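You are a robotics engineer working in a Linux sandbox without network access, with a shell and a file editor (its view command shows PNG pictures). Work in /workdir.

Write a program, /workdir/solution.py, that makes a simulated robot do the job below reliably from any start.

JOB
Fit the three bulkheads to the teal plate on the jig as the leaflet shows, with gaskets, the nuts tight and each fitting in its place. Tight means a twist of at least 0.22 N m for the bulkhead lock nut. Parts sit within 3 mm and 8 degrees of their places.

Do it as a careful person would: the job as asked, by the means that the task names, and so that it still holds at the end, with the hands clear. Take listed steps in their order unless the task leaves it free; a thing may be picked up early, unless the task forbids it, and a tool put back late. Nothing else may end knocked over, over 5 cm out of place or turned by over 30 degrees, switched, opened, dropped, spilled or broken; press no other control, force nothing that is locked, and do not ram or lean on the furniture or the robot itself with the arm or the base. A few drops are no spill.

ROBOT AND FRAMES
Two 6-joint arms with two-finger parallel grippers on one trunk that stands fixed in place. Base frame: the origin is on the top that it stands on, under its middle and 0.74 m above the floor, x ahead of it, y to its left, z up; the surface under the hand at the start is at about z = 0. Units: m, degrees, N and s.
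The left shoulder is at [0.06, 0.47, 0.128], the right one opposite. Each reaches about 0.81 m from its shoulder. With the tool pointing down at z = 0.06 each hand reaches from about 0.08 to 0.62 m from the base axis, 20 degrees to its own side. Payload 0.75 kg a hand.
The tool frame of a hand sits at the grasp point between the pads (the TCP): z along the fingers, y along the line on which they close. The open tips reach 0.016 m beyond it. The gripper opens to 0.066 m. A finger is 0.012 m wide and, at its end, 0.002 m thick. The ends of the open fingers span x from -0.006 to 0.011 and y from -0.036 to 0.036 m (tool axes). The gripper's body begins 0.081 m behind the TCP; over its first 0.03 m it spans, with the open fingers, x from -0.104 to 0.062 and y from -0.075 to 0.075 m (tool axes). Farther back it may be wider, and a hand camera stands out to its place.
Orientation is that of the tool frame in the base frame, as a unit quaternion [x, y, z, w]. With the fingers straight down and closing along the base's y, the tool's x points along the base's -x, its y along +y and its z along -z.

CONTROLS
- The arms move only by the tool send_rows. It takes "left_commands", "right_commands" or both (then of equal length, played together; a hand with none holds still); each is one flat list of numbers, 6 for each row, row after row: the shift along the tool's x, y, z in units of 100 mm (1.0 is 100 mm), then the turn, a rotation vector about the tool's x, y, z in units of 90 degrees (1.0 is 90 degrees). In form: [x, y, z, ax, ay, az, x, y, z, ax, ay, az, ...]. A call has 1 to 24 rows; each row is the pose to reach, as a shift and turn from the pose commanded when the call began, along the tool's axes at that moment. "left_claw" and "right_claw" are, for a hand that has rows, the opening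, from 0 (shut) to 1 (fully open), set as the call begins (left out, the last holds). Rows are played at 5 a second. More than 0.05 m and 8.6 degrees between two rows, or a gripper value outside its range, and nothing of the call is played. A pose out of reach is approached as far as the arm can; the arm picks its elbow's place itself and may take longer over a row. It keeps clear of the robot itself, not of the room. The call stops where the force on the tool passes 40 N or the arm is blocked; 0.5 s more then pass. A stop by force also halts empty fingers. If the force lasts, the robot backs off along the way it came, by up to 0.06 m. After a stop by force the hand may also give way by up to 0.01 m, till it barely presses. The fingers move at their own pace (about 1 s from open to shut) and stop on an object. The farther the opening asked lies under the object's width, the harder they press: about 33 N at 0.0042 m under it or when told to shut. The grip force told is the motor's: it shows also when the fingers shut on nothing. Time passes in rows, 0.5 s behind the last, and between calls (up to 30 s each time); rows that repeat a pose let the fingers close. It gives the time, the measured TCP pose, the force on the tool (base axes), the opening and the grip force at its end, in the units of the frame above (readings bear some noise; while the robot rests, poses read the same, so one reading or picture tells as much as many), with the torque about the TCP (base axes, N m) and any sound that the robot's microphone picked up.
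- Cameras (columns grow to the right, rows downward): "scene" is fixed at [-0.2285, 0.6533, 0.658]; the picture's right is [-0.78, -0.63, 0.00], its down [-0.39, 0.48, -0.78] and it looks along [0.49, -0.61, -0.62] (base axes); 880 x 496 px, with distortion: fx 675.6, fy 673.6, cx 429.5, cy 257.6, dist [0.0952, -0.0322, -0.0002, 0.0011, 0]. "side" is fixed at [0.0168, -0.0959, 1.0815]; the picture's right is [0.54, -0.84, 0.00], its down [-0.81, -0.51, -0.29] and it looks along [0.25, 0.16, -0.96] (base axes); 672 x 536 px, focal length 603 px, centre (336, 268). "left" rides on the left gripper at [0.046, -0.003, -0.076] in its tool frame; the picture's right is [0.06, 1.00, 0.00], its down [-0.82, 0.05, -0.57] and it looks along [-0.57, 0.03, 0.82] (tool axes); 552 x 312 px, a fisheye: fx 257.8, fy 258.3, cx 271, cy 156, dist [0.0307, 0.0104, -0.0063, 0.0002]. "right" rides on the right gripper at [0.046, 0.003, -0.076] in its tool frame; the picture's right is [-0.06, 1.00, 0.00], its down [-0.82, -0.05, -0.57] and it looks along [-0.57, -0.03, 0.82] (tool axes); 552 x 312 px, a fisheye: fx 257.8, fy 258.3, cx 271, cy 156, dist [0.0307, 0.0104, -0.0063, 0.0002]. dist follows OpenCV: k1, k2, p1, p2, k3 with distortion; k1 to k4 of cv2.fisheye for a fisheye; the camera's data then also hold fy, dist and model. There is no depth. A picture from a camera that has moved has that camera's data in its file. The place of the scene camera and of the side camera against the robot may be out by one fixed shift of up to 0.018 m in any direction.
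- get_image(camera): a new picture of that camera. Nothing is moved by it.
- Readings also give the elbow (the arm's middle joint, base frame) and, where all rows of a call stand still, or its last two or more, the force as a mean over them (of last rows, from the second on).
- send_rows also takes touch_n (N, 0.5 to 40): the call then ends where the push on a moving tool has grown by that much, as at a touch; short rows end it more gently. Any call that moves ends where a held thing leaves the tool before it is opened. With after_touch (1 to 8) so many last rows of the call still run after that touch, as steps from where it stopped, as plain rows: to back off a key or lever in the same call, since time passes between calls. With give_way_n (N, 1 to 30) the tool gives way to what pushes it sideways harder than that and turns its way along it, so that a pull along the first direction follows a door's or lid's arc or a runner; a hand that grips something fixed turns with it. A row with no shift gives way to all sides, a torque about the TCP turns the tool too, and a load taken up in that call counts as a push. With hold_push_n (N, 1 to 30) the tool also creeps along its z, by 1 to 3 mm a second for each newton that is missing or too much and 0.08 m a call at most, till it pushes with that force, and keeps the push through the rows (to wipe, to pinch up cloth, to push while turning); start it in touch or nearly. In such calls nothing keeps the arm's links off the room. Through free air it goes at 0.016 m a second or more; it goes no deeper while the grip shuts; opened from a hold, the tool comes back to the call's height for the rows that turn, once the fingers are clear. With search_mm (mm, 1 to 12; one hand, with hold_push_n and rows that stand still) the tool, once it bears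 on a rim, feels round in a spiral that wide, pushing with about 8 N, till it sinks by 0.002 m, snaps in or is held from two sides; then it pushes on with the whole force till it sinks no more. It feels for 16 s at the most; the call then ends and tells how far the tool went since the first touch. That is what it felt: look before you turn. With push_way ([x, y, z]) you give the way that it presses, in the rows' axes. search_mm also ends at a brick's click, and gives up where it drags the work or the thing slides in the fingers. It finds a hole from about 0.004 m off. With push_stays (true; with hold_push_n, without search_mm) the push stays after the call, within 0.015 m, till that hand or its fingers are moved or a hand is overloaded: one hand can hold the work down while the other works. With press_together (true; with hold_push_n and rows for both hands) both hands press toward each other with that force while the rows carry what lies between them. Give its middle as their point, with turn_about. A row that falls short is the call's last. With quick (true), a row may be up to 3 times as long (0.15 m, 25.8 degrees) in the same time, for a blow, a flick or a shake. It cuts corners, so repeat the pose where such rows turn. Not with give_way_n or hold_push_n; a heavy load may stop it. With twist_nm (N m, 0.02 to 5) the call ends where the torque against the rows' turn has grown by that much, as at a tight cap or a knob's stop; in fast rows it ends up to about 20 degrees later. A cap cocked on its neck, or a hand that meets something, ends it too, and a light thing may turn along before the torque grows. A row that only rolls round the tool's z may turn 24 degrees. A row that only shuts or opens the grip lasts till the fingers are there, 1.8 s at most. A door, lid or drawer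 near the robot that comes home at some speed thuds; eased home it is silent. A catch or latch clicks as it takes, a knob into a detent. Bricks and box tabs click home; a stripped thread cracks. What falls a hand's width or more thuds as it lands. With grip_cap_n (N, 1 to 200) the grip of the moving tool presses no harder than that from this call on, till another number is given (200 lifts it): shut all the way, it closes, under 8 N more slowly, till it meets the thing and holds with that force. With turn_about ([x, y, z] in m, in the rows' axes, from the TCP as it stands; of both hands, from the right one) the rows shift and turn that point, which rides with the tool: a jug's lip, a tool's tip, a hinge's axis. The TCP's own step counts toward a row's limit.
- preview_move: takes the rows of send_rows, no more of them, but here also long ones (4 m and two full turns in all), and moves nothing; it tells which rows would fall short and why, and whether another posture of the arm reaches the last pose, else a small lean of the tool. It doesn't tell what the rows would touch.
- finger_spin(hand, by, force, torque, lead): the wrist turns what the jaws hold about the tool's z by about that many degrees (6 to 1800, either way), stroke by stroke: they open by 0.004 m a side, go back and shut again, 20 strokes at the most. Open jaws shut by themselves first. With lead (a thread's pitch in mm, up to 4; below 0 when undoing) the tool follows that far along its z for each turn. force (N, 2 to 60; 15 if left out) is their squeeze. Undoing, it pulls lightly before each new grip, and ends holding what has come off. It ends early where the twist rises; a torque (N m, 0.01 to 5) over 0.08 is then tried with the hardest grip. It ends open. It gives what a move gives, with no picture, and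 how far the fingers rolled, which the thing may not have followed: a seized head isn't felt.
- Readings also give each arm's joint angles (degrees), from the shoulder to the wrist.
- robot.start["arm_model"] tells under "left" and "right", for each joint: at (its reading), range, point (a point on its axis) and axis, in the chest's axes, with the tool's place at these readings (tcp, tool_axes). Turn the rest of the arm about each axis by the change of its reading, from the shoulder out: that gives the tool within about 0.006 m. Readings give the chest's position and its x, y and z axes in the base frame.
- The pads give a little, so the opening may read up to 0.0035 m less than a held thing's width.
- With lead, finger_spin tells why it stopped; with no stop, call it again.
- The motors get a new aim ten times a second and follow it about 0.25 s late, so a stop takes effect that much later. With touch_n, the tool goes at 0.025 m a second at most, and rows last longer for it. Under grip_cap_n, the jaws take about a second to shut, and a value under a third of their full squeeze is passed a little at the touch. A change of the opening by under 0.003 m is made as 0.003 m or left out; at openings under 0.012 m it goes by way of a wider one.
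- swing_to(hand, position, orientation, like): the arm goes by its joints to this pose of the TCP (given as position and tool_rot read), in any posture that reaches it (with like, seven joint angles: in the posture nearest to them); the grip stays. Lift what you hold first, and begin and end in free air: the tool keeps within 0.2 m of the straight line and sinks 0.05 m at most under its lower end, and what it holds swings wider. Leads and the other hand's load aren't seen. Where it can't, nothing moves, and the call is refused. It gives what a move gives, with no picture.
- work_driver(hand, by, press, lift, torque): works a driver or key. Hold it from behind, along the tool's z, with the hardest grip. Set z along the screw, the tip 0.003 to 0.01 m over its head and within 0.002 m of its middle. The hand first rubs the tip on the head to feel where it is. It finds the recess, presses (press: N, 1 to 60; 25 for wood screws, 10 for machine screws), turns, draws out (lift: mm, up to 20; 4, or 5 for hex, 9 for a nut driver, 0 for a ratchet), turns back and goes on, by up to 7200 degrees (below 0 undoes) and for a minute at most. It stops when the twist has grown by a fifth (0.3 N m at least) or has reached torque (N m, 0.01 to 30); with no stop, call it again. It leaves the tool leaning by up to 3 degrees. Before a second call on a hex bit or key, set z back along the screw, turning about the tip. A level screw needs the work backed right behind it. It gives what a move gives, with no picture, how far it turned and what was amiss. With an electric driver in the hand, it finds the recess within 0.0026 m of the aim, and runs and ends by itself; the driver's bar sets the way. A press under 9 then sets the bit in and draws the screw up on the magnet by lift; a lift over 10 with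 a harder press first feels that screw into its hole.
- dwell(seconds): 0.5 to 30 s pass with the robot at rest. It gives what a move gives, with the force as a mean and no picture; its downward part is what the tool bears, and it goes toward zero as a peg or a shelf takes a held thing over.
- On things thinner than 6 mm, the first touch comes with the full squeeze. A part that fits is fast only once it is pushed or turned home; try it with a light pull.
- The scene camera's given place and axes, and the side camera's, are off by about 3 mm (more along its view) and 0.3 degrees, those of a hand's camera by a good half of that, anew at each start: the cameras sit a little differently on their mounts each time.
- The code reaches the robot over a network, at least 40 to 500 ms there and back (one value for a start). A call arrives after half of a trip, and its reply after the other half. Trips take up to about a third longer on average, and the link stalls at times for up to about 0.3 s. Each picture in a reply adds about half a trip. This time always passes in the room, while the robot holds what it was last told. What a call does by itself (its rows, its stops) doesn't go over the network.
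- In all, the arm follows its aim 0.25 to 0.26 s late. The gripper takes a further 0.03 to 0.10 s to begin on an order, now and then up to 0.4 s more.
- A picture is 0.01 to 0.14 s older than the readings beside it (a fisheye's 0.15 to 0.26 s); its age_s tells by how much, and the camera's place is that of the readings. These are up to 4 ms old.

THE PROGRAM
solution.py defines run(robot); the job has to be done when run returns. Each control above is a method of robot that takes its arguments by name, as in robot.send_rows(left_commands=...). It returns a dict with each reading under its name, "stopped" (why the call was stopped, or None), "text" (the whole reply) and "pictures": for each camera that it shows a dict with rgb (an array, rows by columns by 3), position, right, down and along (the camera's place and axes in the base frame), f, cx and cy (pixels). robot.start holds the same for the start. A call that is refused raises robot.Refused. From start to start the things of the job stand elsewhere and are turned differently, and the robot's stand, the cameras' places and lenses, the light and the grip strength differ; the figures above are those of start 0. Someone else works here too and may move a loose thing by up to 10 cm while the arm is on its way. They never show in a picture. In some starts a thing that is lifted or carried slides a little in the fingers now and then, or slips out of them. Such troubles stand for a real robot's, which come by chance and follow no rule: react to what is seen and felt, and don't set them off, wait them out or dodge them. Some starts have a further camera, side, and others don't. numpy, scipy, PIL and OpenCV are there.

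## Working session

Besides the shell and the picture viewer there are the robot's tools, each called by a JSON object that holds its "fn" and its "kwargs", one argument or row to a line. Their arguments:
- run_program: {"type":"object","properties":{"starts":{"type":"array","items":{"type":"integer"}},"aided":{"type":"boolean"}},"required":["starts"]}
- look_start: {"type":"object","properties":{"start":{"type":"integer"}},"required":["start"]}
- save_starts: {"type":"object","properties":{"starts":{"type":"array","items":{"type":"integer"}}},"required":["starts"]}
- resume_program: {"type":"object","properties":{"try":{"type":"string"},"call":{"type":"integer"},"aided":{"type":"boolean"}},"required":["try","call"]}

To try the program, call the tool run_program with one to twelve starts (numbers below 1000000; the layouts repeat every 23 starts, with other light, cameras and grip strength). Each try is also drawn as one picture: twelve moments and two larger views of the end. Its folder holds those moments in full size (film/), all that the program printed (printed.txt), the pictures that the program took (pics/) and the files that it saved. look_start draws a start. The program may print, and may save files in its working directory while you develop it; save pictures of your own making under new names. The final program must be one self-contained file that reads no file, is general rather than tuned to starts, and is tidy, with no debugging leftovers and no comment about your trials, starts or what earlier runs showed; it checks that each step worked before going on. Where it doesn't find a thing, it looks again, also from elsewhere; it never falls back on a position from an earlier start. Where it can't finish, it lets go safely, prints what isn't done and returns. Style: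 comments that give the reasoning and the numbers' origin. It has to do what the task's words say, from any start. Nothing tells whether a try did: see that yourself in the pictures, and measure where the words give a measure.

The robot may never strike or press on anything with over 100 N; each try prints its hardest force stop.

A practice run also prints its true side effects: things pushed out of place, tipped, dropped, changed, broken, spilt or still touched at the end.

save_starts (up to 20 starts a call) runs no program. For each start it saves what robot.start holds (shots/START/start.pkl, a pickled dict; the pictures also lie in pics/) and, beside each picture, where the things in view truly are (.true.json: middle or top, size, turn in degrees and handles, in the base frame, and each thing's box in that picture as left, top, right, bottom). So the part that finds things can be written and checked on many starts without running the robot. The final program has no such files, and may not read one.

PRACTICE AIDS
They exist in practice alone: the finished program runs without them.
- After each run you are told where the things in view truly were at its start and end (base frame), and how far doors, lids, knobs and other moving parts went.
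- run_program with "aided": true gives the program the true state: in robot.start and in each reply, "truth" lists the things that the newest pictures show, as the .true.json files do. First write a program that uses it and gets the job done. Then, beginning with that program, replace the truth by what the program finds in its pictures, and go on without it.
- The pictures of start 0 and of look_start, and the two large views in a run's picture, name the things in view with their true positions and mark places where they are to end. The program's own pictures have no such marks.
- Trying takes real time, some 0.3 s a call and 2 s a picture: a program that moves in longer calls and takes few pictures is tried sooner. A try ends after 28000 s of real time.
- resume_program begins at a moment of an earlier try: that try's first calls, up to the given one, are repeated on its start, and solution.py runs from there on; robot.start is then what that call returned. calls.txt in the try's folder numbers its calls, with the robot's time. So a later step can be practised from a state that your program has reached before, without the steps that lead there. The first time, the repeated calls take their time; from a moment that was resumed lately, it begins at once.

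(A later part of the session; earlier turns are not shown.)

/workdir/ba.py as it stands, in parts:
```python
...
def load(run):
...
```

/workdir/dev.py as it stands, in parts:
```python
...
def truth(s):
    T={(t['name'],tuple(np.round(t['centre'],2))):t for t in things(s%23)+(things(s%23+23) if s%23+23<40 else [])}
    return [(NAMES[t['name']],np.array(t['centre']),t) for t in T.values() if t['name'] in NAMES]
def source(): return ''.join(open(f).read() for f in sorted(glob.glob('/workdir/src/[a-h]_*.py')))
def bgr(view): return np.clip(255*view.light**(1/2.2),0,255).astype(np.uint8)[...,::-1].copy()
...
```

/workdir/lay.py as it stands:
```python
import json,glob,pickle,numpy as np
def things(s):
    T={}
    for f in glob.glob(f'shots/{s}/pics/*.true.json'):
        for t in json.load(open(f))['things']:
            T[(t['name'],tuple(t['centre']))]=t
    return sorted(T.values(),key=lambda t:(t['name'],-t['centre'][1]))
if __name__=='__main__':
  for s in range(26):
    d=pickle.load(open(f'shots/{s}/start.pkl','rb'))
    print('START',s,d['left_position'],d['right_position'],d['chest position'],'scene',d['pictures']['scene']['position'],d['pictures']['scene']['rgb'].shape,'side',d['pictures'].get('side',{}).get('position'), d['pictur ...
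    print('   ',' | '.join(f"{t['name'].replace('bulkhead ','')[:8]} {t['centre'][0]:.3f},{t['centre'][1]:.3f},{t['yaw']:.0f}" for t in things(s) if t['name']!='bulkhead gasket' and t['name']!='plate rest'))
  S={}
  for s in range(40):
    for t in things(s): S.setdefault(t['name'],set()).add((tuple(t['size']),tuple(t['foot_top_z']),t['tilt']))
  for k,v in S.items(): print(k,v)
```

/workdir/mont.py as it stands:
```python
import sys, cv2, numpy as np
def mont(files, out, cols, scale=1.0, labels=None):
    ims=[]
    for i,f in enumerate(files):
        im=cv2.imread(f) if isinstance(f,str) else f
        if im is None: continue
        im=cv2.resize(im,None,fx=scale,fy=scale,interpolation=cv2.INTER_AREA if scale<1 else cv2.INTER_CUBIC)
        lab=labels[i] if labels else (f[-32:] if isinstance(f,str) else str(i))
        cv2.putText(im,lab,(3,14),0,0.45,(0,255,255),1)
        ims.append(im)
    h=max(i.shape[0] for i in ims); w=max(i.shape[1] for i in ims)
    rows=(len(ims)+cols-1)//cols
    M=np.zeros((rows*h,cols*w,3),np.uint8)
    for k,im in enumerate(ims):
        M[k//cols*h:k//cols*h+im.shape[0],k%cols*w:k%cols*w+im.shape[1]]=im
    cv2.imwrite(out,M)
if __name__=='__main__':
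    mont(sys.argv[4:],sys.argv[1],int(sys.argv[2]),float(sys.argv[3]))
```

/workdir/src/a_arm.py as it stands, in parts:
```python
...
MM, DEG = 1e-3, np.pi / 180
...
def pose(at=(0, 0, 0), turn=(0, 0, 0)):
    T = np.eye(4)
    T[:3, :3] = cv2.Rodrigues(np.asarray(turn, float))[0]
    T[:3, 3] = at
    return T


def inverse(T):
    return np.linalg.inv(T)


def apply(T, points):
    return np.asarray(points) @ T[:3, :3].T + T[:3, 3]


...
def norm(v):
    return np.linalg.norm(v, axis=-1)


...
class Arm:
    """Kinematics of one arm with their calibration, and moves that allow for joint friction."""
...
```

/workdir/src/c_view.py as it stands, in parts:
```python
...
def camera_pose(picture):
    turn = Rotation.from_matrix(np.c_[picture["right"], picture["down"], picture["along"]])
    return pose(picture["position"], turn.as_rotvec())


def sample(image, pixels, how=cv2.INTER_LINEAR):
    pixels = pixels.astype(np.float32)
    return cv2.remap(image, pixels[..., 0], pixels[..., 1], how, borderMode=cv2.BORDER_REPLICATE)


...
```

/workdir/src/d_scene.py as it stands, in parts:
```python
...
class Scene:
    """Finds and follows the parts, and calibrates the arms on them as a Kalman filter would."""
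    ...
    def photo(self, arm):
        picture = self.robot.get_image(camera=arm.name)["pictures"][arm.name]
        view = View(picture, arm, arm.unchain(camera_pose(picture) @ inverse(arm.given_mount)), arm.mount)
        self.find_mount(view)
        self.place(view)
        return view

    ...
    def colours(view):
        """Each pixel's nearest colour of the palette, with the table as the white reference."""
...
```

```bash
cd /workdir && cat src/d_scene.py dev.py t5.py src/x4.py
```

```text
# ---------------------------------------------------------------- what lies where

COUNT = dict(bulkhead=3, gasket=3, plate=1, nut=3, barb=1, pipe=1, valve=1)
FITTINGS = ("valve", "pipe", "barb")  # from left to right, as the leaflet shows them from above
# Blobs of these colours hint at these kinds.
HINTS = ((("teal",), ("plate",)), (("blue",), ("pipe",)), (("red",), ("gasket", "valve")),
         (("black", "grey"), ("bulkhead", "nut", "barb")), (("white",), ("valve",)))
# Heights (mm) of what a thing may lie on: its rest or board, or the table.
LEVELS = dict(gasket=(17, 0), plate=(20, 0))
# Headings to try for a standing part; round ones need one.
HEADINGS = dict(jig=range(-110, -69, 4), bulkhead=(0, 20, 40), plate=range(0, 180, 6), valve=range(0, 360, 30))
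# Other ways to rest, as the axis' angle from upright and a spin about the axis. They follow from
# the shapes: two rims touch the table, or the valve's body and an edge of its handle, or its handle alone.
TOPPLED = dict(pipe=((86.6, 0),), barb=((90, 0), (80, 0), (101, 0)), valve=((90, 67), (90, -67), (90, 0)),
               bulkhead=((108, 0), (180, 0), (180, 30)), nut=((105, 0), (180, 0)))


def upright(part):
    return part.T[2, 2] > np.cos(25 * DEG)


def looseness(part):
    """How far (one sigma) a part that lies about may be from where it is thought to be."""
    if part.kind in FITTINGS and upright(part):  # on the table or on the 8 mm board
        return np.array([20 * MM, 20 * MM, 4 * MM, 0.2 * DEG, 0.2 * DEG, 20 * DEG])
    if abs(part.T[2, 2]) < 0.9:
        return np.array([20 * MM, 20 * MM, 2 * MM, 4 * DEG, 4 * DEG, 20 * DEG])
    return np.array([20 * MM, 20 * MM, 0.2 * MM, 0.2 * DEG, 0.2 * DEG, 20 * DEG])


def in_reach_zone(points):
    """The top in front of the robot, without the arms' and the trunk's feet."""
    x, y = points[..., 0], abs(points[..., 1])
    return (-0.12 < x) & (x < 0.62) & (y < 0.75) & (np.hypot(x - 0.06, y - 0.47) > 0.1) & (np.hypot(x, y) > 0.06)


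class Scene:
    """Finds and follows the parts, and calibrates the arms on them as a Kalman filter would."""

    def __init__(self, robot, arms):
        self.robot, self.arms = robot, arms
        self.jig, self.loose, self.built = None, [], []
        # The filter's state: the errors of both arms, then the pose of the jig.
        self.doubt = np.diag(np.r_[ARM_DOUBT, ARM_DOUBT, 0.05, 0.05, 1e-5, 1e-5, 1e-5, 0.2] ** 2)
        for arm in arms:
            picture = robot.start["pictures"][arm.name]
            arm.given_mount = arm.mount = inverse(arm.chain(arm.q)[0]) @ camera_pose(picture)
            self.find_mount(View(picture, arm, arm.q, arm.mount))

    def everything(self):
        return ([self.jig] if self.jig else []) + self.built + self.loose + [arm.held for arm in self.arms if arm.held]

    @staticmethod
    def find_mount(view):
        """The camera sits up to some millimetres off its given place; the open fingers tell by how much."""
        arm, shift = view.arm, np.zeros(3)
        if arm.mount is not arm.given_mount or view.gap < OPEN - 1 * MM:
            return
        for reach in (9, 6, 4, 2):
            edges = view.finger_edges()
            found = view.match(edges, reach)
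            for _ in range(3):
                misfit, slope = view.misfit(found["own"], found)
                weighted = slope.T / (1 + (3 * misfit / reach) ** 2)
                shift += np.linalg.solve(weighted @ slope + np.eye(3) / 0.005 ** 2, weighted @ misfit)
                view.T = pose(shift) @ arm.given_mount
        if (abs(misfit) < 0.5).sum() > 0.75 * len(edges):
            arm.mount = view.T

    def photo(self, arm):
        picture = self.robot.get_image(camera=arm.name)["pictures"][arm.name]
        view = View(picture, arm, arm.unchain(camera_pose(picture) @ inverse(arm.given_mount)), arm.mount)
        self.find_mount(view)
        self.place(view)
        return view

    def block(self, arm):
        return np.arange(len(ARM_DOUBT)) + self.arms.index(arm) * len(ARM_DOUBT)

    def place(self, view):
        """Gives the view its pose, and forgets the part of the arm's error that was another posture's."""
        arm, rest = view.arm, self.block(view.arm)[POSTURE_REST]
        arm.errors[POSTURE_REST] = self.doubt[rest] = self.doubt[:, rest] = 0
        self.doubt[rest, rest] = ARM_DOUBT[POSTURE_REST] ** 2
        view.T = arm.tool(view.q) @ arm.mount

    def influence(self, view):
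        """How the twists of the camera and of the jig depend on the filter's state."""
        lever = np.eye(6)
        lever[:3, 3:] = np.cross(np.eye(3), view.T[:3, :3] @ -inverse(view.arm.mount)[:3, 3]).T
        G = np.zeros((12, len(self.doubt)))
        G[:6, self.block(view.arm)], G[6:, -6:] = lever @ view.arm.sensitivity(view.q), np.eye(6)
        return G

    def learn(self, view, parts):
        """Fits the camera, the jig and the given loose parts together and keeps what that tells."""
        G = self.influence(view)
        before = G @ self.doubt @ G.T
        doubt = block_diag(before, *[np.diag(looseness(part) ** 2) for part in parts])
        twists, after = fit(view, [self.jig] + parts, self.everything(), doubt, (3, 2))
        gain = self.doubt @ G.T @ np.linalg.inv(before)
        self.doubt -= gain @ (before - after[:12, :12]) @ gain.T
        self.doubt = (self.doubt + self.doubt.T) / 2
        for arm in self.arms:
            arm.errors += gain[self.block(arm)] @ twists[:12]

    def trial(self, view, part, reach, doubt=None):
        """Moves one part to where the picture shows it, if that is within so many pixels.

        Returns its score, and the pose that the camera would best have."""
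        G, camera, others = self.influence(view)[:6], view.T, self.everything()
        edges, part.score = view.outline(part, others), 0.0
        if len(edges) >= 12:
            doubt = block_diag(G @ self.doubt @ G.T, np.diag((looseness(part) if doubt is None else doubt) ** 2))
            fit(view, [part], others, doubt, (5, 3, 2), [view.best_shift(edges, reach)[0]])
        camera, view.T = view.T, camera
        return part.score, camera

    def calibrate(self, view):
        """Learns from the jig, if the view shows enough of it. Tells whether it did."""
        jig, camera = self.jig, view.T
        if view.shows(view.project(jig.points())).mean() < 0.2:
            return False
        G = self.influence(view)
        before = G @ self.doubt @ G.T
        spread = np.sqrt(np.trace(before[3:6, 3:6]) + np.trace(before[6:9, 6:9]) / norm(jig.centre() - view.eye) ** 2)
        edges, T = view.outline(jig, self.everything()), jig.T
        if len(edges) < 40:
            return False
        shift, _ = view.best_shift(edges, np.clip(3 * spread * view.focal[0], 4, 30))
        twists, after = fit(view, [jig], self.everything(), before, (6, 4, 2, 2), [shift])
        if jig.score < 0.6:
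            jig.T, view.T = T, camera
            return False
        self.keep(G, before, twists, after)
        return True

    def keep(self, G, before, twists, after):
        gain = self.doubt @ G.T @ np.linalg.inv(before)
        self.doubt -= gain @ (before - after) @ gain.T
        self.doubt = (self.doubt + self.doubt.T) / 2
        for arm in self.arms:
            arm.errors += gain[self.block(arm)] @ twists

    @staticmethod
    def colours(view):
        """Each pixel's nearest colour of the palette, with the table as the white reference."""
        if not hasattr(view, "colours"):
            rows, columns = np.indices(view.free.shape)[:, ::4, ::4].reshape(2, -1)
            on_top = in_reach_zone(view.at_height(np.c_[columns, rows], 0)) & view.free[rows, columns]
            logs = view.logs[rows, columns][on_top if on_top.sum() > 50 else view.free[rows, columns]]
            table = np.median(logs[logs[:, 2] >= np.percentile(logs[:, 2], 60)], 0)
            off = (view.logs - table + LOG_COLOUR[0])[:, :, None] - LOG_COLOUR.astype(np.float32)
            grey = off.mean(3)
            view.colours = np.where(view.free, ((off ** 2).sum(3) - 2.5 * grey ** 2).argmin(2), -1)
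        return view.colours

    def blobs(self, view, colours):
        """Middle (pixels) and area (square metres) of the patches of these colours that no known part explains."""
        mask = np.isin(self.colours(view), [COLOUR[name] for name in colours]).astype(np.uint8)
        for part in self.loose + self.built + ([self.jig] if self.jig and "red" in colours else []):
            hull = cv2.convexHull(view.project(part.points()).round().astype(np.int32))
            if part is self.jig or any(solid.colour in [COLOUR[name] for name in colours] for solid in part.solids):
                cv2.fillConvexPoly(mask, hull, 0)
                cv2.polylines(mask, [hull], True, 0, 5)
        _, _, stats, middles = cv2.connectedComponentsWithStats(mask)
        for pixels, middle in zip(stats[1:, cv2.CC_STAT_AREA], middles[1:]):
            spot = view.at_height(middle, 0.015)[0]
            distance = norm(spot - view.eye)
            if pixels >= 10 and in_reach_zone(spot) and distance < 0.55:
                yield middle, pixels * (distance / view.focal[0]) ** 2

    @staticmethod
    def guesses(view, kind, colours, middle, toppled):
        """The part in each of its resting poses, with its coloured piece at the blob's middle."""
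        if toppled:
            rests = [pose(turn=heading * DEG * Z) @ pose(turn=tilt * DEG * Y) @ pose(turn=spin * DEG * Z)
                     for tilt, spin in TOPPLED.get(kind, ()) for heading in range(0, 360 if tilt < 180 else 1, 20)]
        else:
            rests = [pose(turn=heading * DEG * Z) for heading in HEADINGS.get(kind, (0,))]
        coloured = np.vstack([solid.points for solid in SHAPES[kind] if solid.colour in [COLOUR[name] for name in colours]])
        for rest in rests:
            for level in LEVELS.get(kind, (0,)):
                part = Part(kind, rest)
                part.T = raised(rest, level * MM - part.points()[:, 2].min())
                anchor = apply(part.T, (coloured.min(0) + coloured.max(0)) / 2)
                part.T = pose(view.at_height(middle, anchor[2])[0] - anchor) @ part.T
                yield part

    def identify(self, view, kinds, colours, middle, area, toppled):
        """The part that explains a blob best, if one does it well."""
        ranked, reach = [], np.clip(0.012 * view.focal[0] / norm(view.at_height(middle, 0.02)[0] - view.eye), 6, 15)
        for kind in kinds:
            for part in self.guesses(view, kind, colours, middle, toppled):
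                if not AREAS[kind, colours[0]][0] < area / MM ** 2 < AREAS[kind, colours[0]][1]:
                    break
                edges = view.outline(part)
                if len(edges) >= 20 and view.shows(view.project(part.points())).mean() > 0.75:
                    ranked.append((view.best_shift(edges, reach)[1], part))
        ranked.sort(key=lambda entry: -entry[0])
        best = [part for rating, part in ranked[:3] if rating > 0.35]
        for part in best:
            self.trial(view, part, reach)
        return max(best, key=lambda part: part.score, default=None)


AREAS = {("jig", "orange"): (150, 3000), ("plate", "teal"): (5000, 22000), ("pipe", "blue"): (250, 4000), ("gasket", "red"): (300, 1600),
         ("valve", "red"): (25, 900), ("valve", "white"): (150, 4000), ("bulkhead", "black"): (700, 5000), ("nut", "black"): (400, 5000), ("barb", "black"): (200, 5000)}
import pickle,types,time,glob,sys,numpy as np,cv2
from mont import mont
from lay import things
np.set_printoptions(precision=2,suppress=True,linewidth=180)
NAMES={'bulkhead plate':'plate','small bulkhead':'bulkhead','bulkhead gasket':'gasket','drain valve':'valve','overflow pipe':'pipe','return barb':'barb','bulkhead lock nut':'nut','bulkhead leaflet':'leaflet','gasket board':'gboard','fitting board':'fboard','plate rest':'rest'}
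def truth(s):
    T={(t['name'],tuple(np.round(t['centre'],2))):t for t in things(s%23)+(things(s%23+23) if s%23+23<40 else [])}
    return [(NAMES[t['name']],np.array(t['centre']),t) for t in T.values() if t['name'] in NAMES]
def source(): return ''.join(open(f).read() for f in sorted(glob.glob('/workdir/src/[a-h]_*.py')))
def bgr(view): return np.clip(255*view.light**(1/2.2),0,255).astype(np.uint8)[...,::-1].copy()
def draw(view,parts,others=None,scale=1,text=True):
    im=cv2.resize(bgr(view),None,fx=scale,fy=scale,interpolation=cv2.INTER_CUBIC)
    for p in parts:
        e=view.outline(p,parts if others is None else others)
        for u in e['pixel']: cv2.circle(im,tuple((((u+.5)*scale-.5)*16).astype(int)),10,(0,255,0),-1,cv2.LINE_AA,4)
        if len(e) and text: cv2.putText(im,f'{p.kind[:3]}{p.score:.2f}',tuple((e['pixel'].mean(0)*scale+[8,0]).astype(int)),0,.4,(255,0,255),1)
    return im
from dev import *
exec(source())
Arm.held=None
PAL=np.array(list(PALETTE.values())+[(0,0,0)],np.uint8)[:,::-1].copy();PAL[8]=255;PAL[2]=(0,160,255);PAL[3]=(0,0,255);PAL[6]=(160,100,120)
ims=[]
for run in sorted(glob.glob('runs/010_*')):
    L=pickle.load(open(run+'/log.pkl','rb'));pics=iter(L[1:]);st=int(run.split('start')[1])
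    robot=types.SimpleNamespace(start=L[0][2]);arms=[Arm(robot,h) for h in('left','right')];S=Scene(robot,arms);V=[];t0=time.time();out=[]
    for _,h,r,q,gap in L[1:]:
        a=arms[h=='right'];a.q=q;a.gap=gap;robot.get_image=lambda camera:r
        v=S.photo(a);V.append(v)
        if not S.jig:
            c=[S.identify(v,['jig'],['orange'],m,ar,False) for m,ar in S.blobs(v,['orange'])];c=[p for p in c if p];out.append(str([round(float(p.score),2) for p in c]))
            if c and max(p.score for p in c)>.75: S.jig=max(c,key=lambda p:p.score)
        if S.jig: S.jig.score=0;ok=S.calibrate(v);out.append(f'{S.jig.score:.2f}')
    print(st,' '.join(out),S.jig.T[:2,3]*1e3,[((a.mount-a.given_mount)[:3,3]*1e3).round(1) for a in arms],round(time.time()-t0,1))
    v=V[11];ims+=[draw(v,[S.jig]),PAL[S.colours(v)]]
    pickle.dump((S.jig.T,),open(run+'/jig.pkl','wb'))
mont(ims,'v/a.png',4,.85)
import pickle
np.set_printoptions(precision=1,suppress=True,linewidth=170)
def view_pose(x,y,heading=0,dist=.4,lean=0):
    T=pointing_down([x,y,0],heading*DEG,lean*DEG);return T@pose(-np.array([.046-.29*dist,0,-.076+.956*dist]))
def run(robot):
    LOG=[('start',None,robot.start)];rng=np.random.default_rng(int(robot.start['left_position'][2]*1e4))
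    A={h:Arm(robot,h) for h in('left','right')};S=[]
    def park(a): a.travel(pointing_down([.28,.38*a.side,.28]),.25)
    park(A['right'])
    for a in A.values():
        s=a.side
        for x,y,hd,d,l in ((.38,.15,0,.38,0),(.21,.07,0,.36,0),(.21,.05,-90,.32,10),(.25,.05,-30,.3,25),(.04,.22,0,.4,0),(.24,.38,0,.38,0),(.42,.42,10,.38,0)):
            T=view_pose(x,y*s,hd*s,d,l)
            if not a.reaches(T): print('no reach',x,y);continue
            ok=a.travel(T,.22)
            if not ok: print(a.reply['text'][:400])
            r=robot.get_image(camera=a.name);LOG.append(('pic',a.name,r,a.q.copy(),a.gap))
        r,hd=(.5,-70)
        T=pointing_down([.06+r*np.cos(hd*DEG),s*(.47+r*np.sin(hd*DEG)),.15],rng.uniform(-1,1));pt=np.array([0,0,.03])
        a.travel(raised(T,.02),.2);f=a.step
        def cnt(step,**k):
            q=a.q;f(step,**k);S.append((step,a.q-q,a.extra_lag.copy(),twist_between(T@pose(pt),a.tool()@pose(pt))))
        a.step=cnt;a.settle(T,pt,.3*MM);del a.step;S.append(None)
        park(a)
    pickle.dump(LOG,open('log.pkl','wb'));pickle.dump(S,open('steps.pkl','wb'))
```

```bash
cd /workdir && cat > t6.py <<'E'
from dev import *
exec(source())
Arm.held=None
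PAL=np.array(list(PALETTE.values())+[(0,0,0)],np.uint8)[:,::-1].copy();PAL[8]=255;PAL[2]=(0,160,255);PAL[3]=(0,0,255);PAL[6]=(160,100,120)
ims=[]
for run in sorted(glob.glob('runs/010_*')):
    L=pickle.load(open(run+'/log.pkl','rb'));st=int(run.split('start')[1])
    robot=types.SimpleNamespace(start=L[0][2]);arms=[Arm(robot,h) for h in('left','right')];S=Scene(robot,arms)
    _,h,r,q,gap=L[2]
    a=arms[h=='right'];a.q=q;a.gap=gap;robot.get_image=lambda camera:r
    v=S.photo(a);ims+=[bgr(v),PAL[S.colours(v)]]
mont(ims,'v/a.png',4,.85)
E
python t6.py; cat mont.py lay.py
```

```text
import sys, cv2, numpy as np
def mont(files, out, cols, scale=1.0, labels=None):
    ims=[]
    for i,f in enumerate(files):
        im=cv2.imread(f) if isinstance(f,str) else f
        if im is None: continue
        im=cv2.resize(im,None,fx=scale,fy=scale,interpolation=cv2.INTER_AREA if scale<1 else cv2.INTER_CUBIC)
        lab=labels[i] if labels else (f[-32:] if isinstance(f,str) else str(i))
        cv2.putText(im,lab,(3,14),0,0.45,(0,255,255),1)
        ims.append(im)
    h=max(i.shape[0] for i in ims); w=max(i.shape[1] for i in ims)
    rows=(len(ims)+cols-1)//cols
    M=np.zeros((rows*h,cols*w,3),np.uint8)
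    for k,im in enumerate(ims):
        M[k//cols*h:k//cols*h+im.shape[0],k%cols*w:k%cols*w+im.shape[1]]=im
    cv2.imwrite(out,M)
if __name__=='__main__':
    mont(sys.argv[4:],sys.argv[1],int(sys.argv[2]),float(sys.argv[3]))
import json,glob,pickle,numpy as np
def things(s):
    T={}
    for f in glob.glob(f'shots/{s}/pics/*.true.json'):
        for t in json.load(open(f))['things']:
            T[(t['name'],tuple(t['centre']))]=t
    return sorted(T.values(),key=lambda t:(t['name'],-t['centre'][1]))
if __name__=='__main__':
  for s in range(26):
    d=pickle.load(open(f'shots/{s}/start.pkl','rb'))
    print('START',s,d['left_position'],d['right_position'],d['chest position'],'scene',d['pictures']['scene']['position'],d['pictures']['scene']['rgb'].shape,'side',d['pictures'].get('side',{}).get('position'), d['pictures']['left']['rgb'].shape,d['pictures']['left']['f'])
    print('   ',' | '.join(f"{t['name'].replace('bulkhead ','')[:8]} {t['centre'][0]:.3f},{t['centre'][1]:.3f},{t['yaw']:.0f}" for t in things(s) if t['name']!='bulkhead gasket' and t['name']!='plate rest'))
  S={}
  for s in range(40):
    for t in things(s): S.setdefault(t['name'],set()).add((tuple(t['size']),tuple(t['foot_top_z']),t['tilt']))
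  for k,v in S.items(): print(k,v)
```

View /workdir/v/a.png

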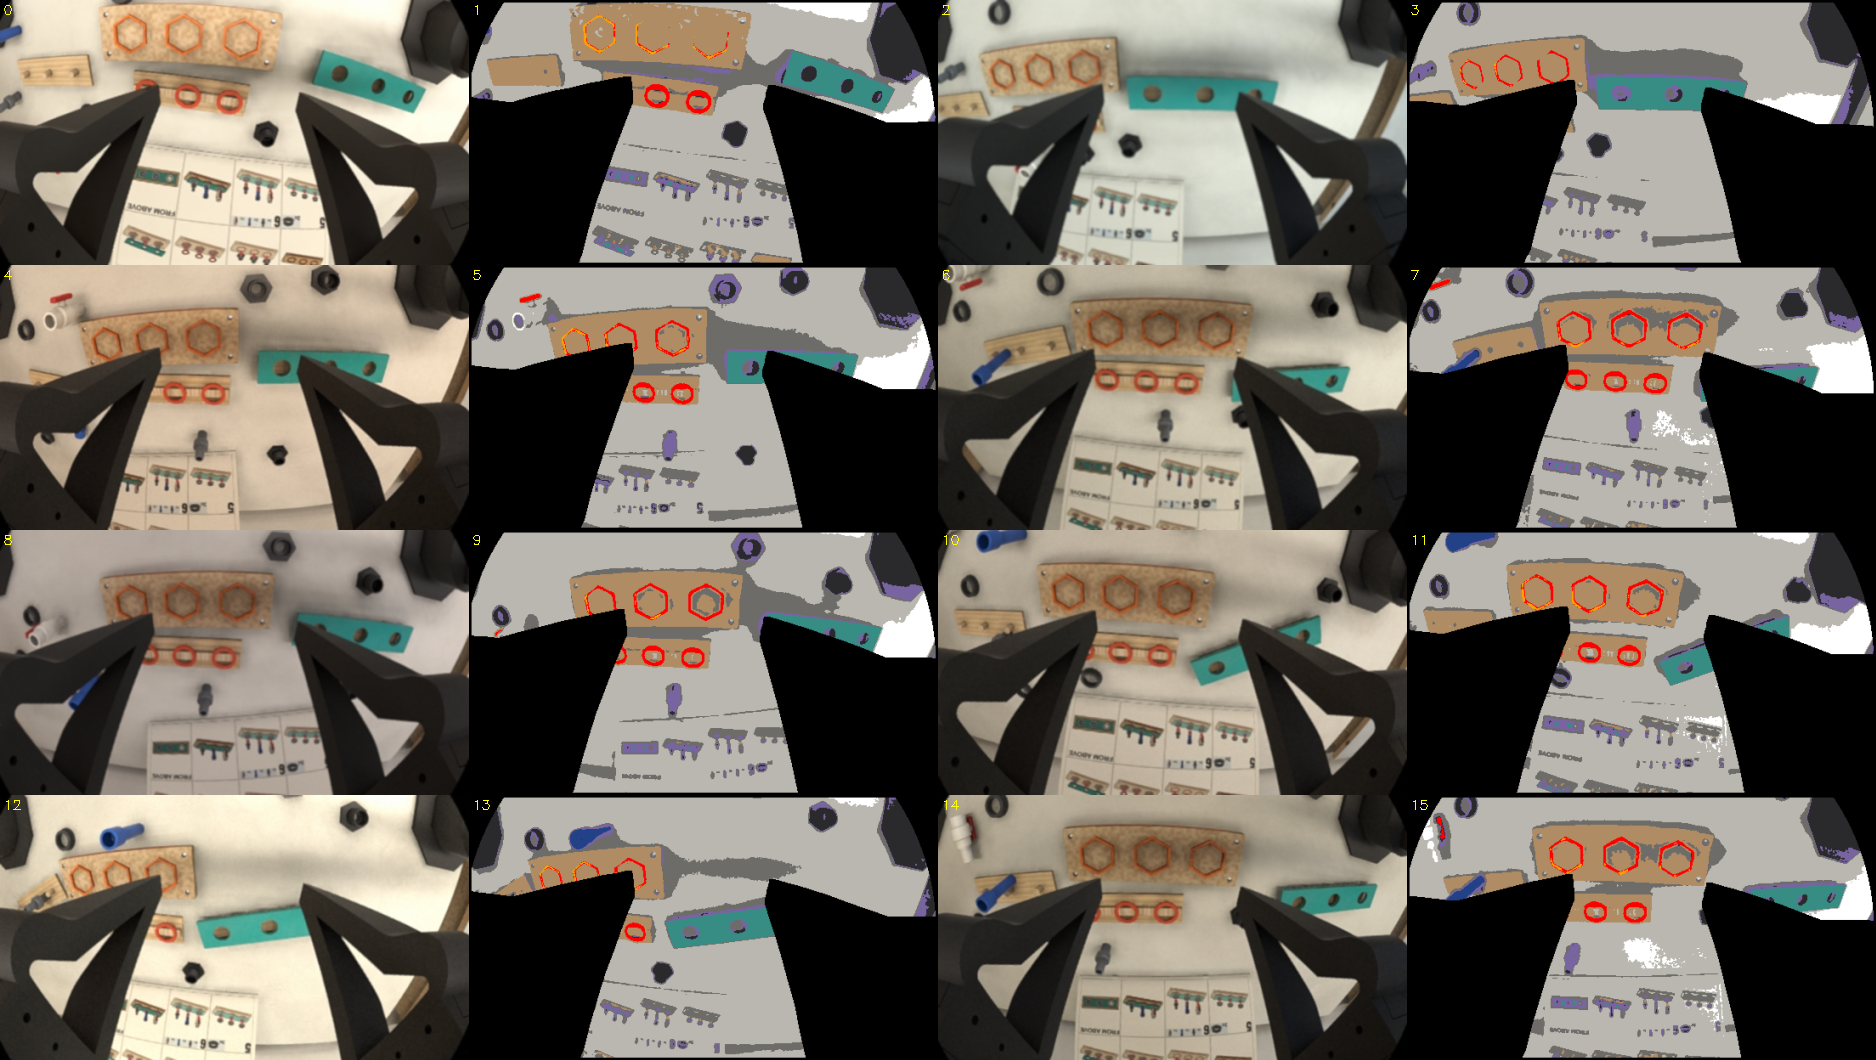

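View /workdir/start0/pics/000_scene.png

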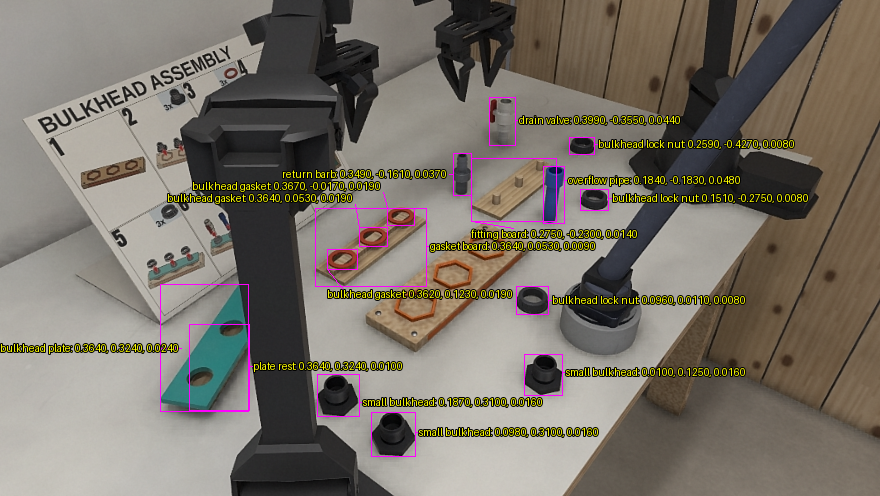

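```bash
cd /workdir && cat > t7.py <<'E'
from dev import *
exec(source())
Arm.held=None
ims=[]
for st in (1,2,3,7,9,12):
    t=[t for k,c,t in truth(st) if k=='leaflet'][0]
    if st<3: print(t)
    d=pickle.load(open(f'shots/{st}/start.pkl','rb'))
    T=pose(np.array(t['centre'])*[1,1,0],(t['yaw']+90)*DEG*Z)
    u,v=np.meshgrid(np.linspace(.25,-.25,400),np.linspace(1.1,-.1,300))
    P=apply(T,np.stack([-.0965+.16*v,u,.265*v],-1))
    for cam in('scene','side'):
        if cam not in d['pictures']: continue
        p=d['pictures'][cam];C=camera_pose(p);s=apply(inverse(C),P.reshape(-1,3))
        K=np.array([[p['f'],0,p['cx']],[0,p.get('fy',p['f']),p['cy']],[0,0,1]])
        px=cv2.projectPoints(s,np.zeros(3),np.zeros(3),K,np.array(p.get('dist',[0]*5),float))[0].reshape(300,400,2)
        ims.append(sample(p['rgb'][...,::-1].copy(),px))
mont(ims,'v/a.png',4,1)
E
python t7.py
```

```text
{'name': 'bulkhead leaflet', 'centre': [0.487, 0.096, 0.133], 'size': [0.42, 0.193, 0.265], 'yaw': -94.0, 'tilt': 0, 'foot_top_z': [0.0, 0.265], 'box': [40, 71, 465, 361]}
{'name': 'bulkhead leaflet', 'centre': [0.569, 0.105, 0.133], 'size': [0.42, 0.193, 0.265], 'yaw': -81.0, 'tilt': 0, 'foot_top_z': [0.0, 0.265], 'box': [38, 120, 406, 386]}
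```

View /workdir/v/a.png

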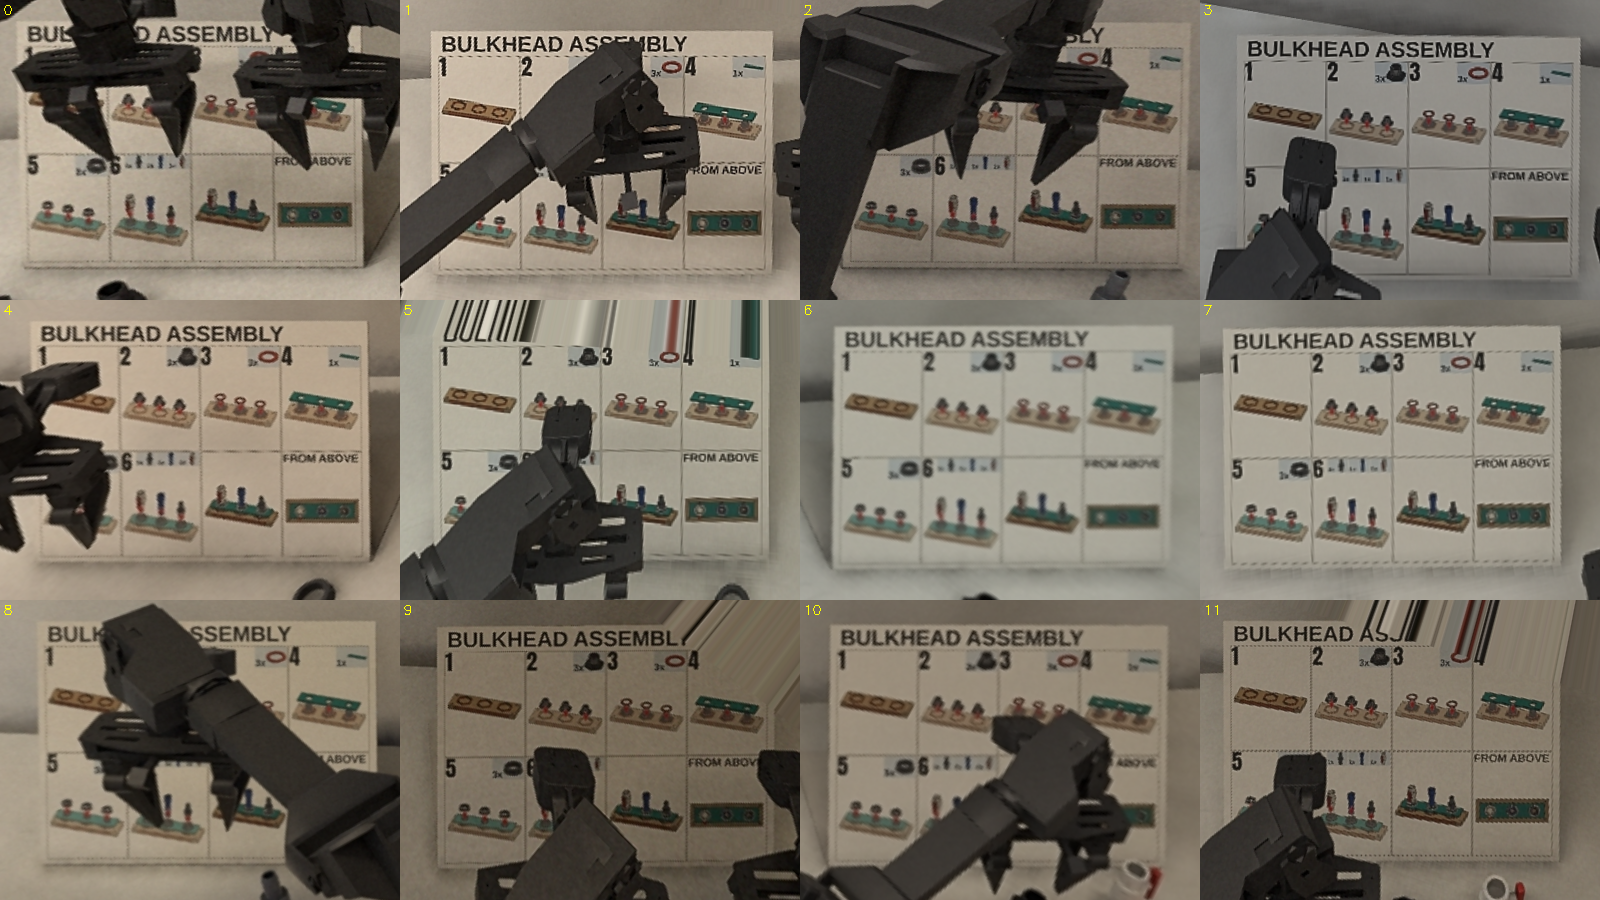

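```bash
cd /workdir && cat > t7.py <<'E'
from dev import *
exec(source())
im=cv2.imread('v/a.png')[300:600,1200:1600].astype(np.float32).mean(2)
sheet=im[27:270,23:361];d=np.clip(1-sheet/np.percentile(sheet,70),0,1)
c=cv2.resize(d,(28,14),interpolation=cv2.INTER_AREA)
for r in c: print(''.join(' .:#'[int(np.digitize(v,[.09,.2,.34]))] for v in r)+'|')
# clearances in the layouts
import itertools
worst=[]
for s in range(23):
    T=truth(s);t=[t for k,c,t in T if k=='leaflet'][0]
    L=pose(np.array(t['centre'])*[1,1,0],(t['yaw']+90)*DEG*Z);u,v=np.meshgrid(np.linspace(.21,-.21,50),np.linspace(0,.8,30))
    P=apply(L,np.stack([-.0965+.16*v,u,.265*v],-1).reshape(-1,3))
    for k,c,t in T:
        if k in('nut','bulkhead','barb','pipe','valve'):
            db=min([norm(np.maximum(abs(apply(inverse(pose(cc,tt['yaw']*DEG*Z)),c)[:2])-np.array(tt['size'][:2])/2,0)) for kk,cc,tt in T if kk in('gboard','fboard','plate')])
            worst.append((s,k,norm(P[P[:,2]>.09,:2]-c[:2]).min(),norm(P[:,:2]-c[:2]).min(),db))
print(sorted(worst,key=lambda w:w[2])[:6]);print([(w[0],w[1],round(w[4],3)) for w in sorted([w for w in worst if w[4]>0],key=lambda w:w[4])[:8]])
E
python t7.py
```

```text
 :.:..::.:....:::::.:       |
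 ....  :..  :::.  .:.:   .. |
 .     :   .:::   ...:   ...|
                            |
 #####: ::: .  :.:   :####. |
    ....::::#..::###.:::##: |
                            |
 .    .. . . .      ....... |
.:   :#:..                  |
               . .          |
  :...  ..: . .###:: ######.|
 :##:#: ::#:# .::###.::::::.|
     .  ....:.              |
         ..   . ............|Traceback (most recent call last):
  File "/workdir/t7.py", line 11, in <module>
    T=truth(s);t=[t for k,c,t in T if k=='leaflet'][0]
                 ~~~~~~~~~~~~~~~~~~~~~~~~~~~~~~~~~~^^^
IndexError: list index out of range
```

```bash
cd /workdir && sed -i "s/\[.09,.2,.34\]/[.13,.24,.36]/; s/T=truth(s);t=\[t for k,c,t in T if k=='leaflet'\]\[0\]/T=truth(s);t=[t for k,c,t in T if k=='leaflet']\n    if not t: print('none',s);continue\n    t=t[0]/" t7.py && python t7.py
```

```text
 :....:........:::...       |
 .     :.   :::   .:.:    . |
       .    :::   ....   .. |
                            |
 ####:: ..: .  : .   .###:. |
     .  .::::..::#:: .::##: |
                            |
      ..     .       ...... |
 .   .#:.                   |
               . .          |
  :  .  ..: . .###:: ###### |
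 :##:#. ::#.:  .::##.:::::: |
          ..:               |
                       . ...|
none 4
none 15
none 19
none 20
none 21
[(10, 'bulkhead', np.float64(0.0974697294088525), np.float64(0.058587852029573555), np.float64(0.16176233219807692)), (3, 'nut', np.float64(0.10513950446649574), np.float64(0.04785017620284295), np.float64(0.04500000000000001)), (11, 'bulkhead', np.float64(0.11002184788075613), np.float64(0.052653904931838184), np.float64(0.07032040210326021)), (11, 'nut', np.float64(0.11045800003043194), np.float64(0.0728892898839483), np.float64(0.12694536484167093)), (13, 'bulkhead', np.float64(0.11091618912784637), np.float64(0.0566822387805564), np.float64(0.0776476396034247)), (2, 'bulkhead', np.float64(0.11803940900863721), np.float64(0.07151347868088655), np.float64(0.10535115221437064))]
[(6, 'valve', np.float64(0.032)), (12, 'pipe', np.float64(0.04)), (12, 'nut', np.float64(0.042)), (14, 'nut', np.float64(0.043)), (0, 'barb', np.float64(0.044)), (3, 'nut', np.float64(0.045)), (11, 'bulkhead', np.float64(0.045)), (14, 'nut', np.float64(0.046))]
```

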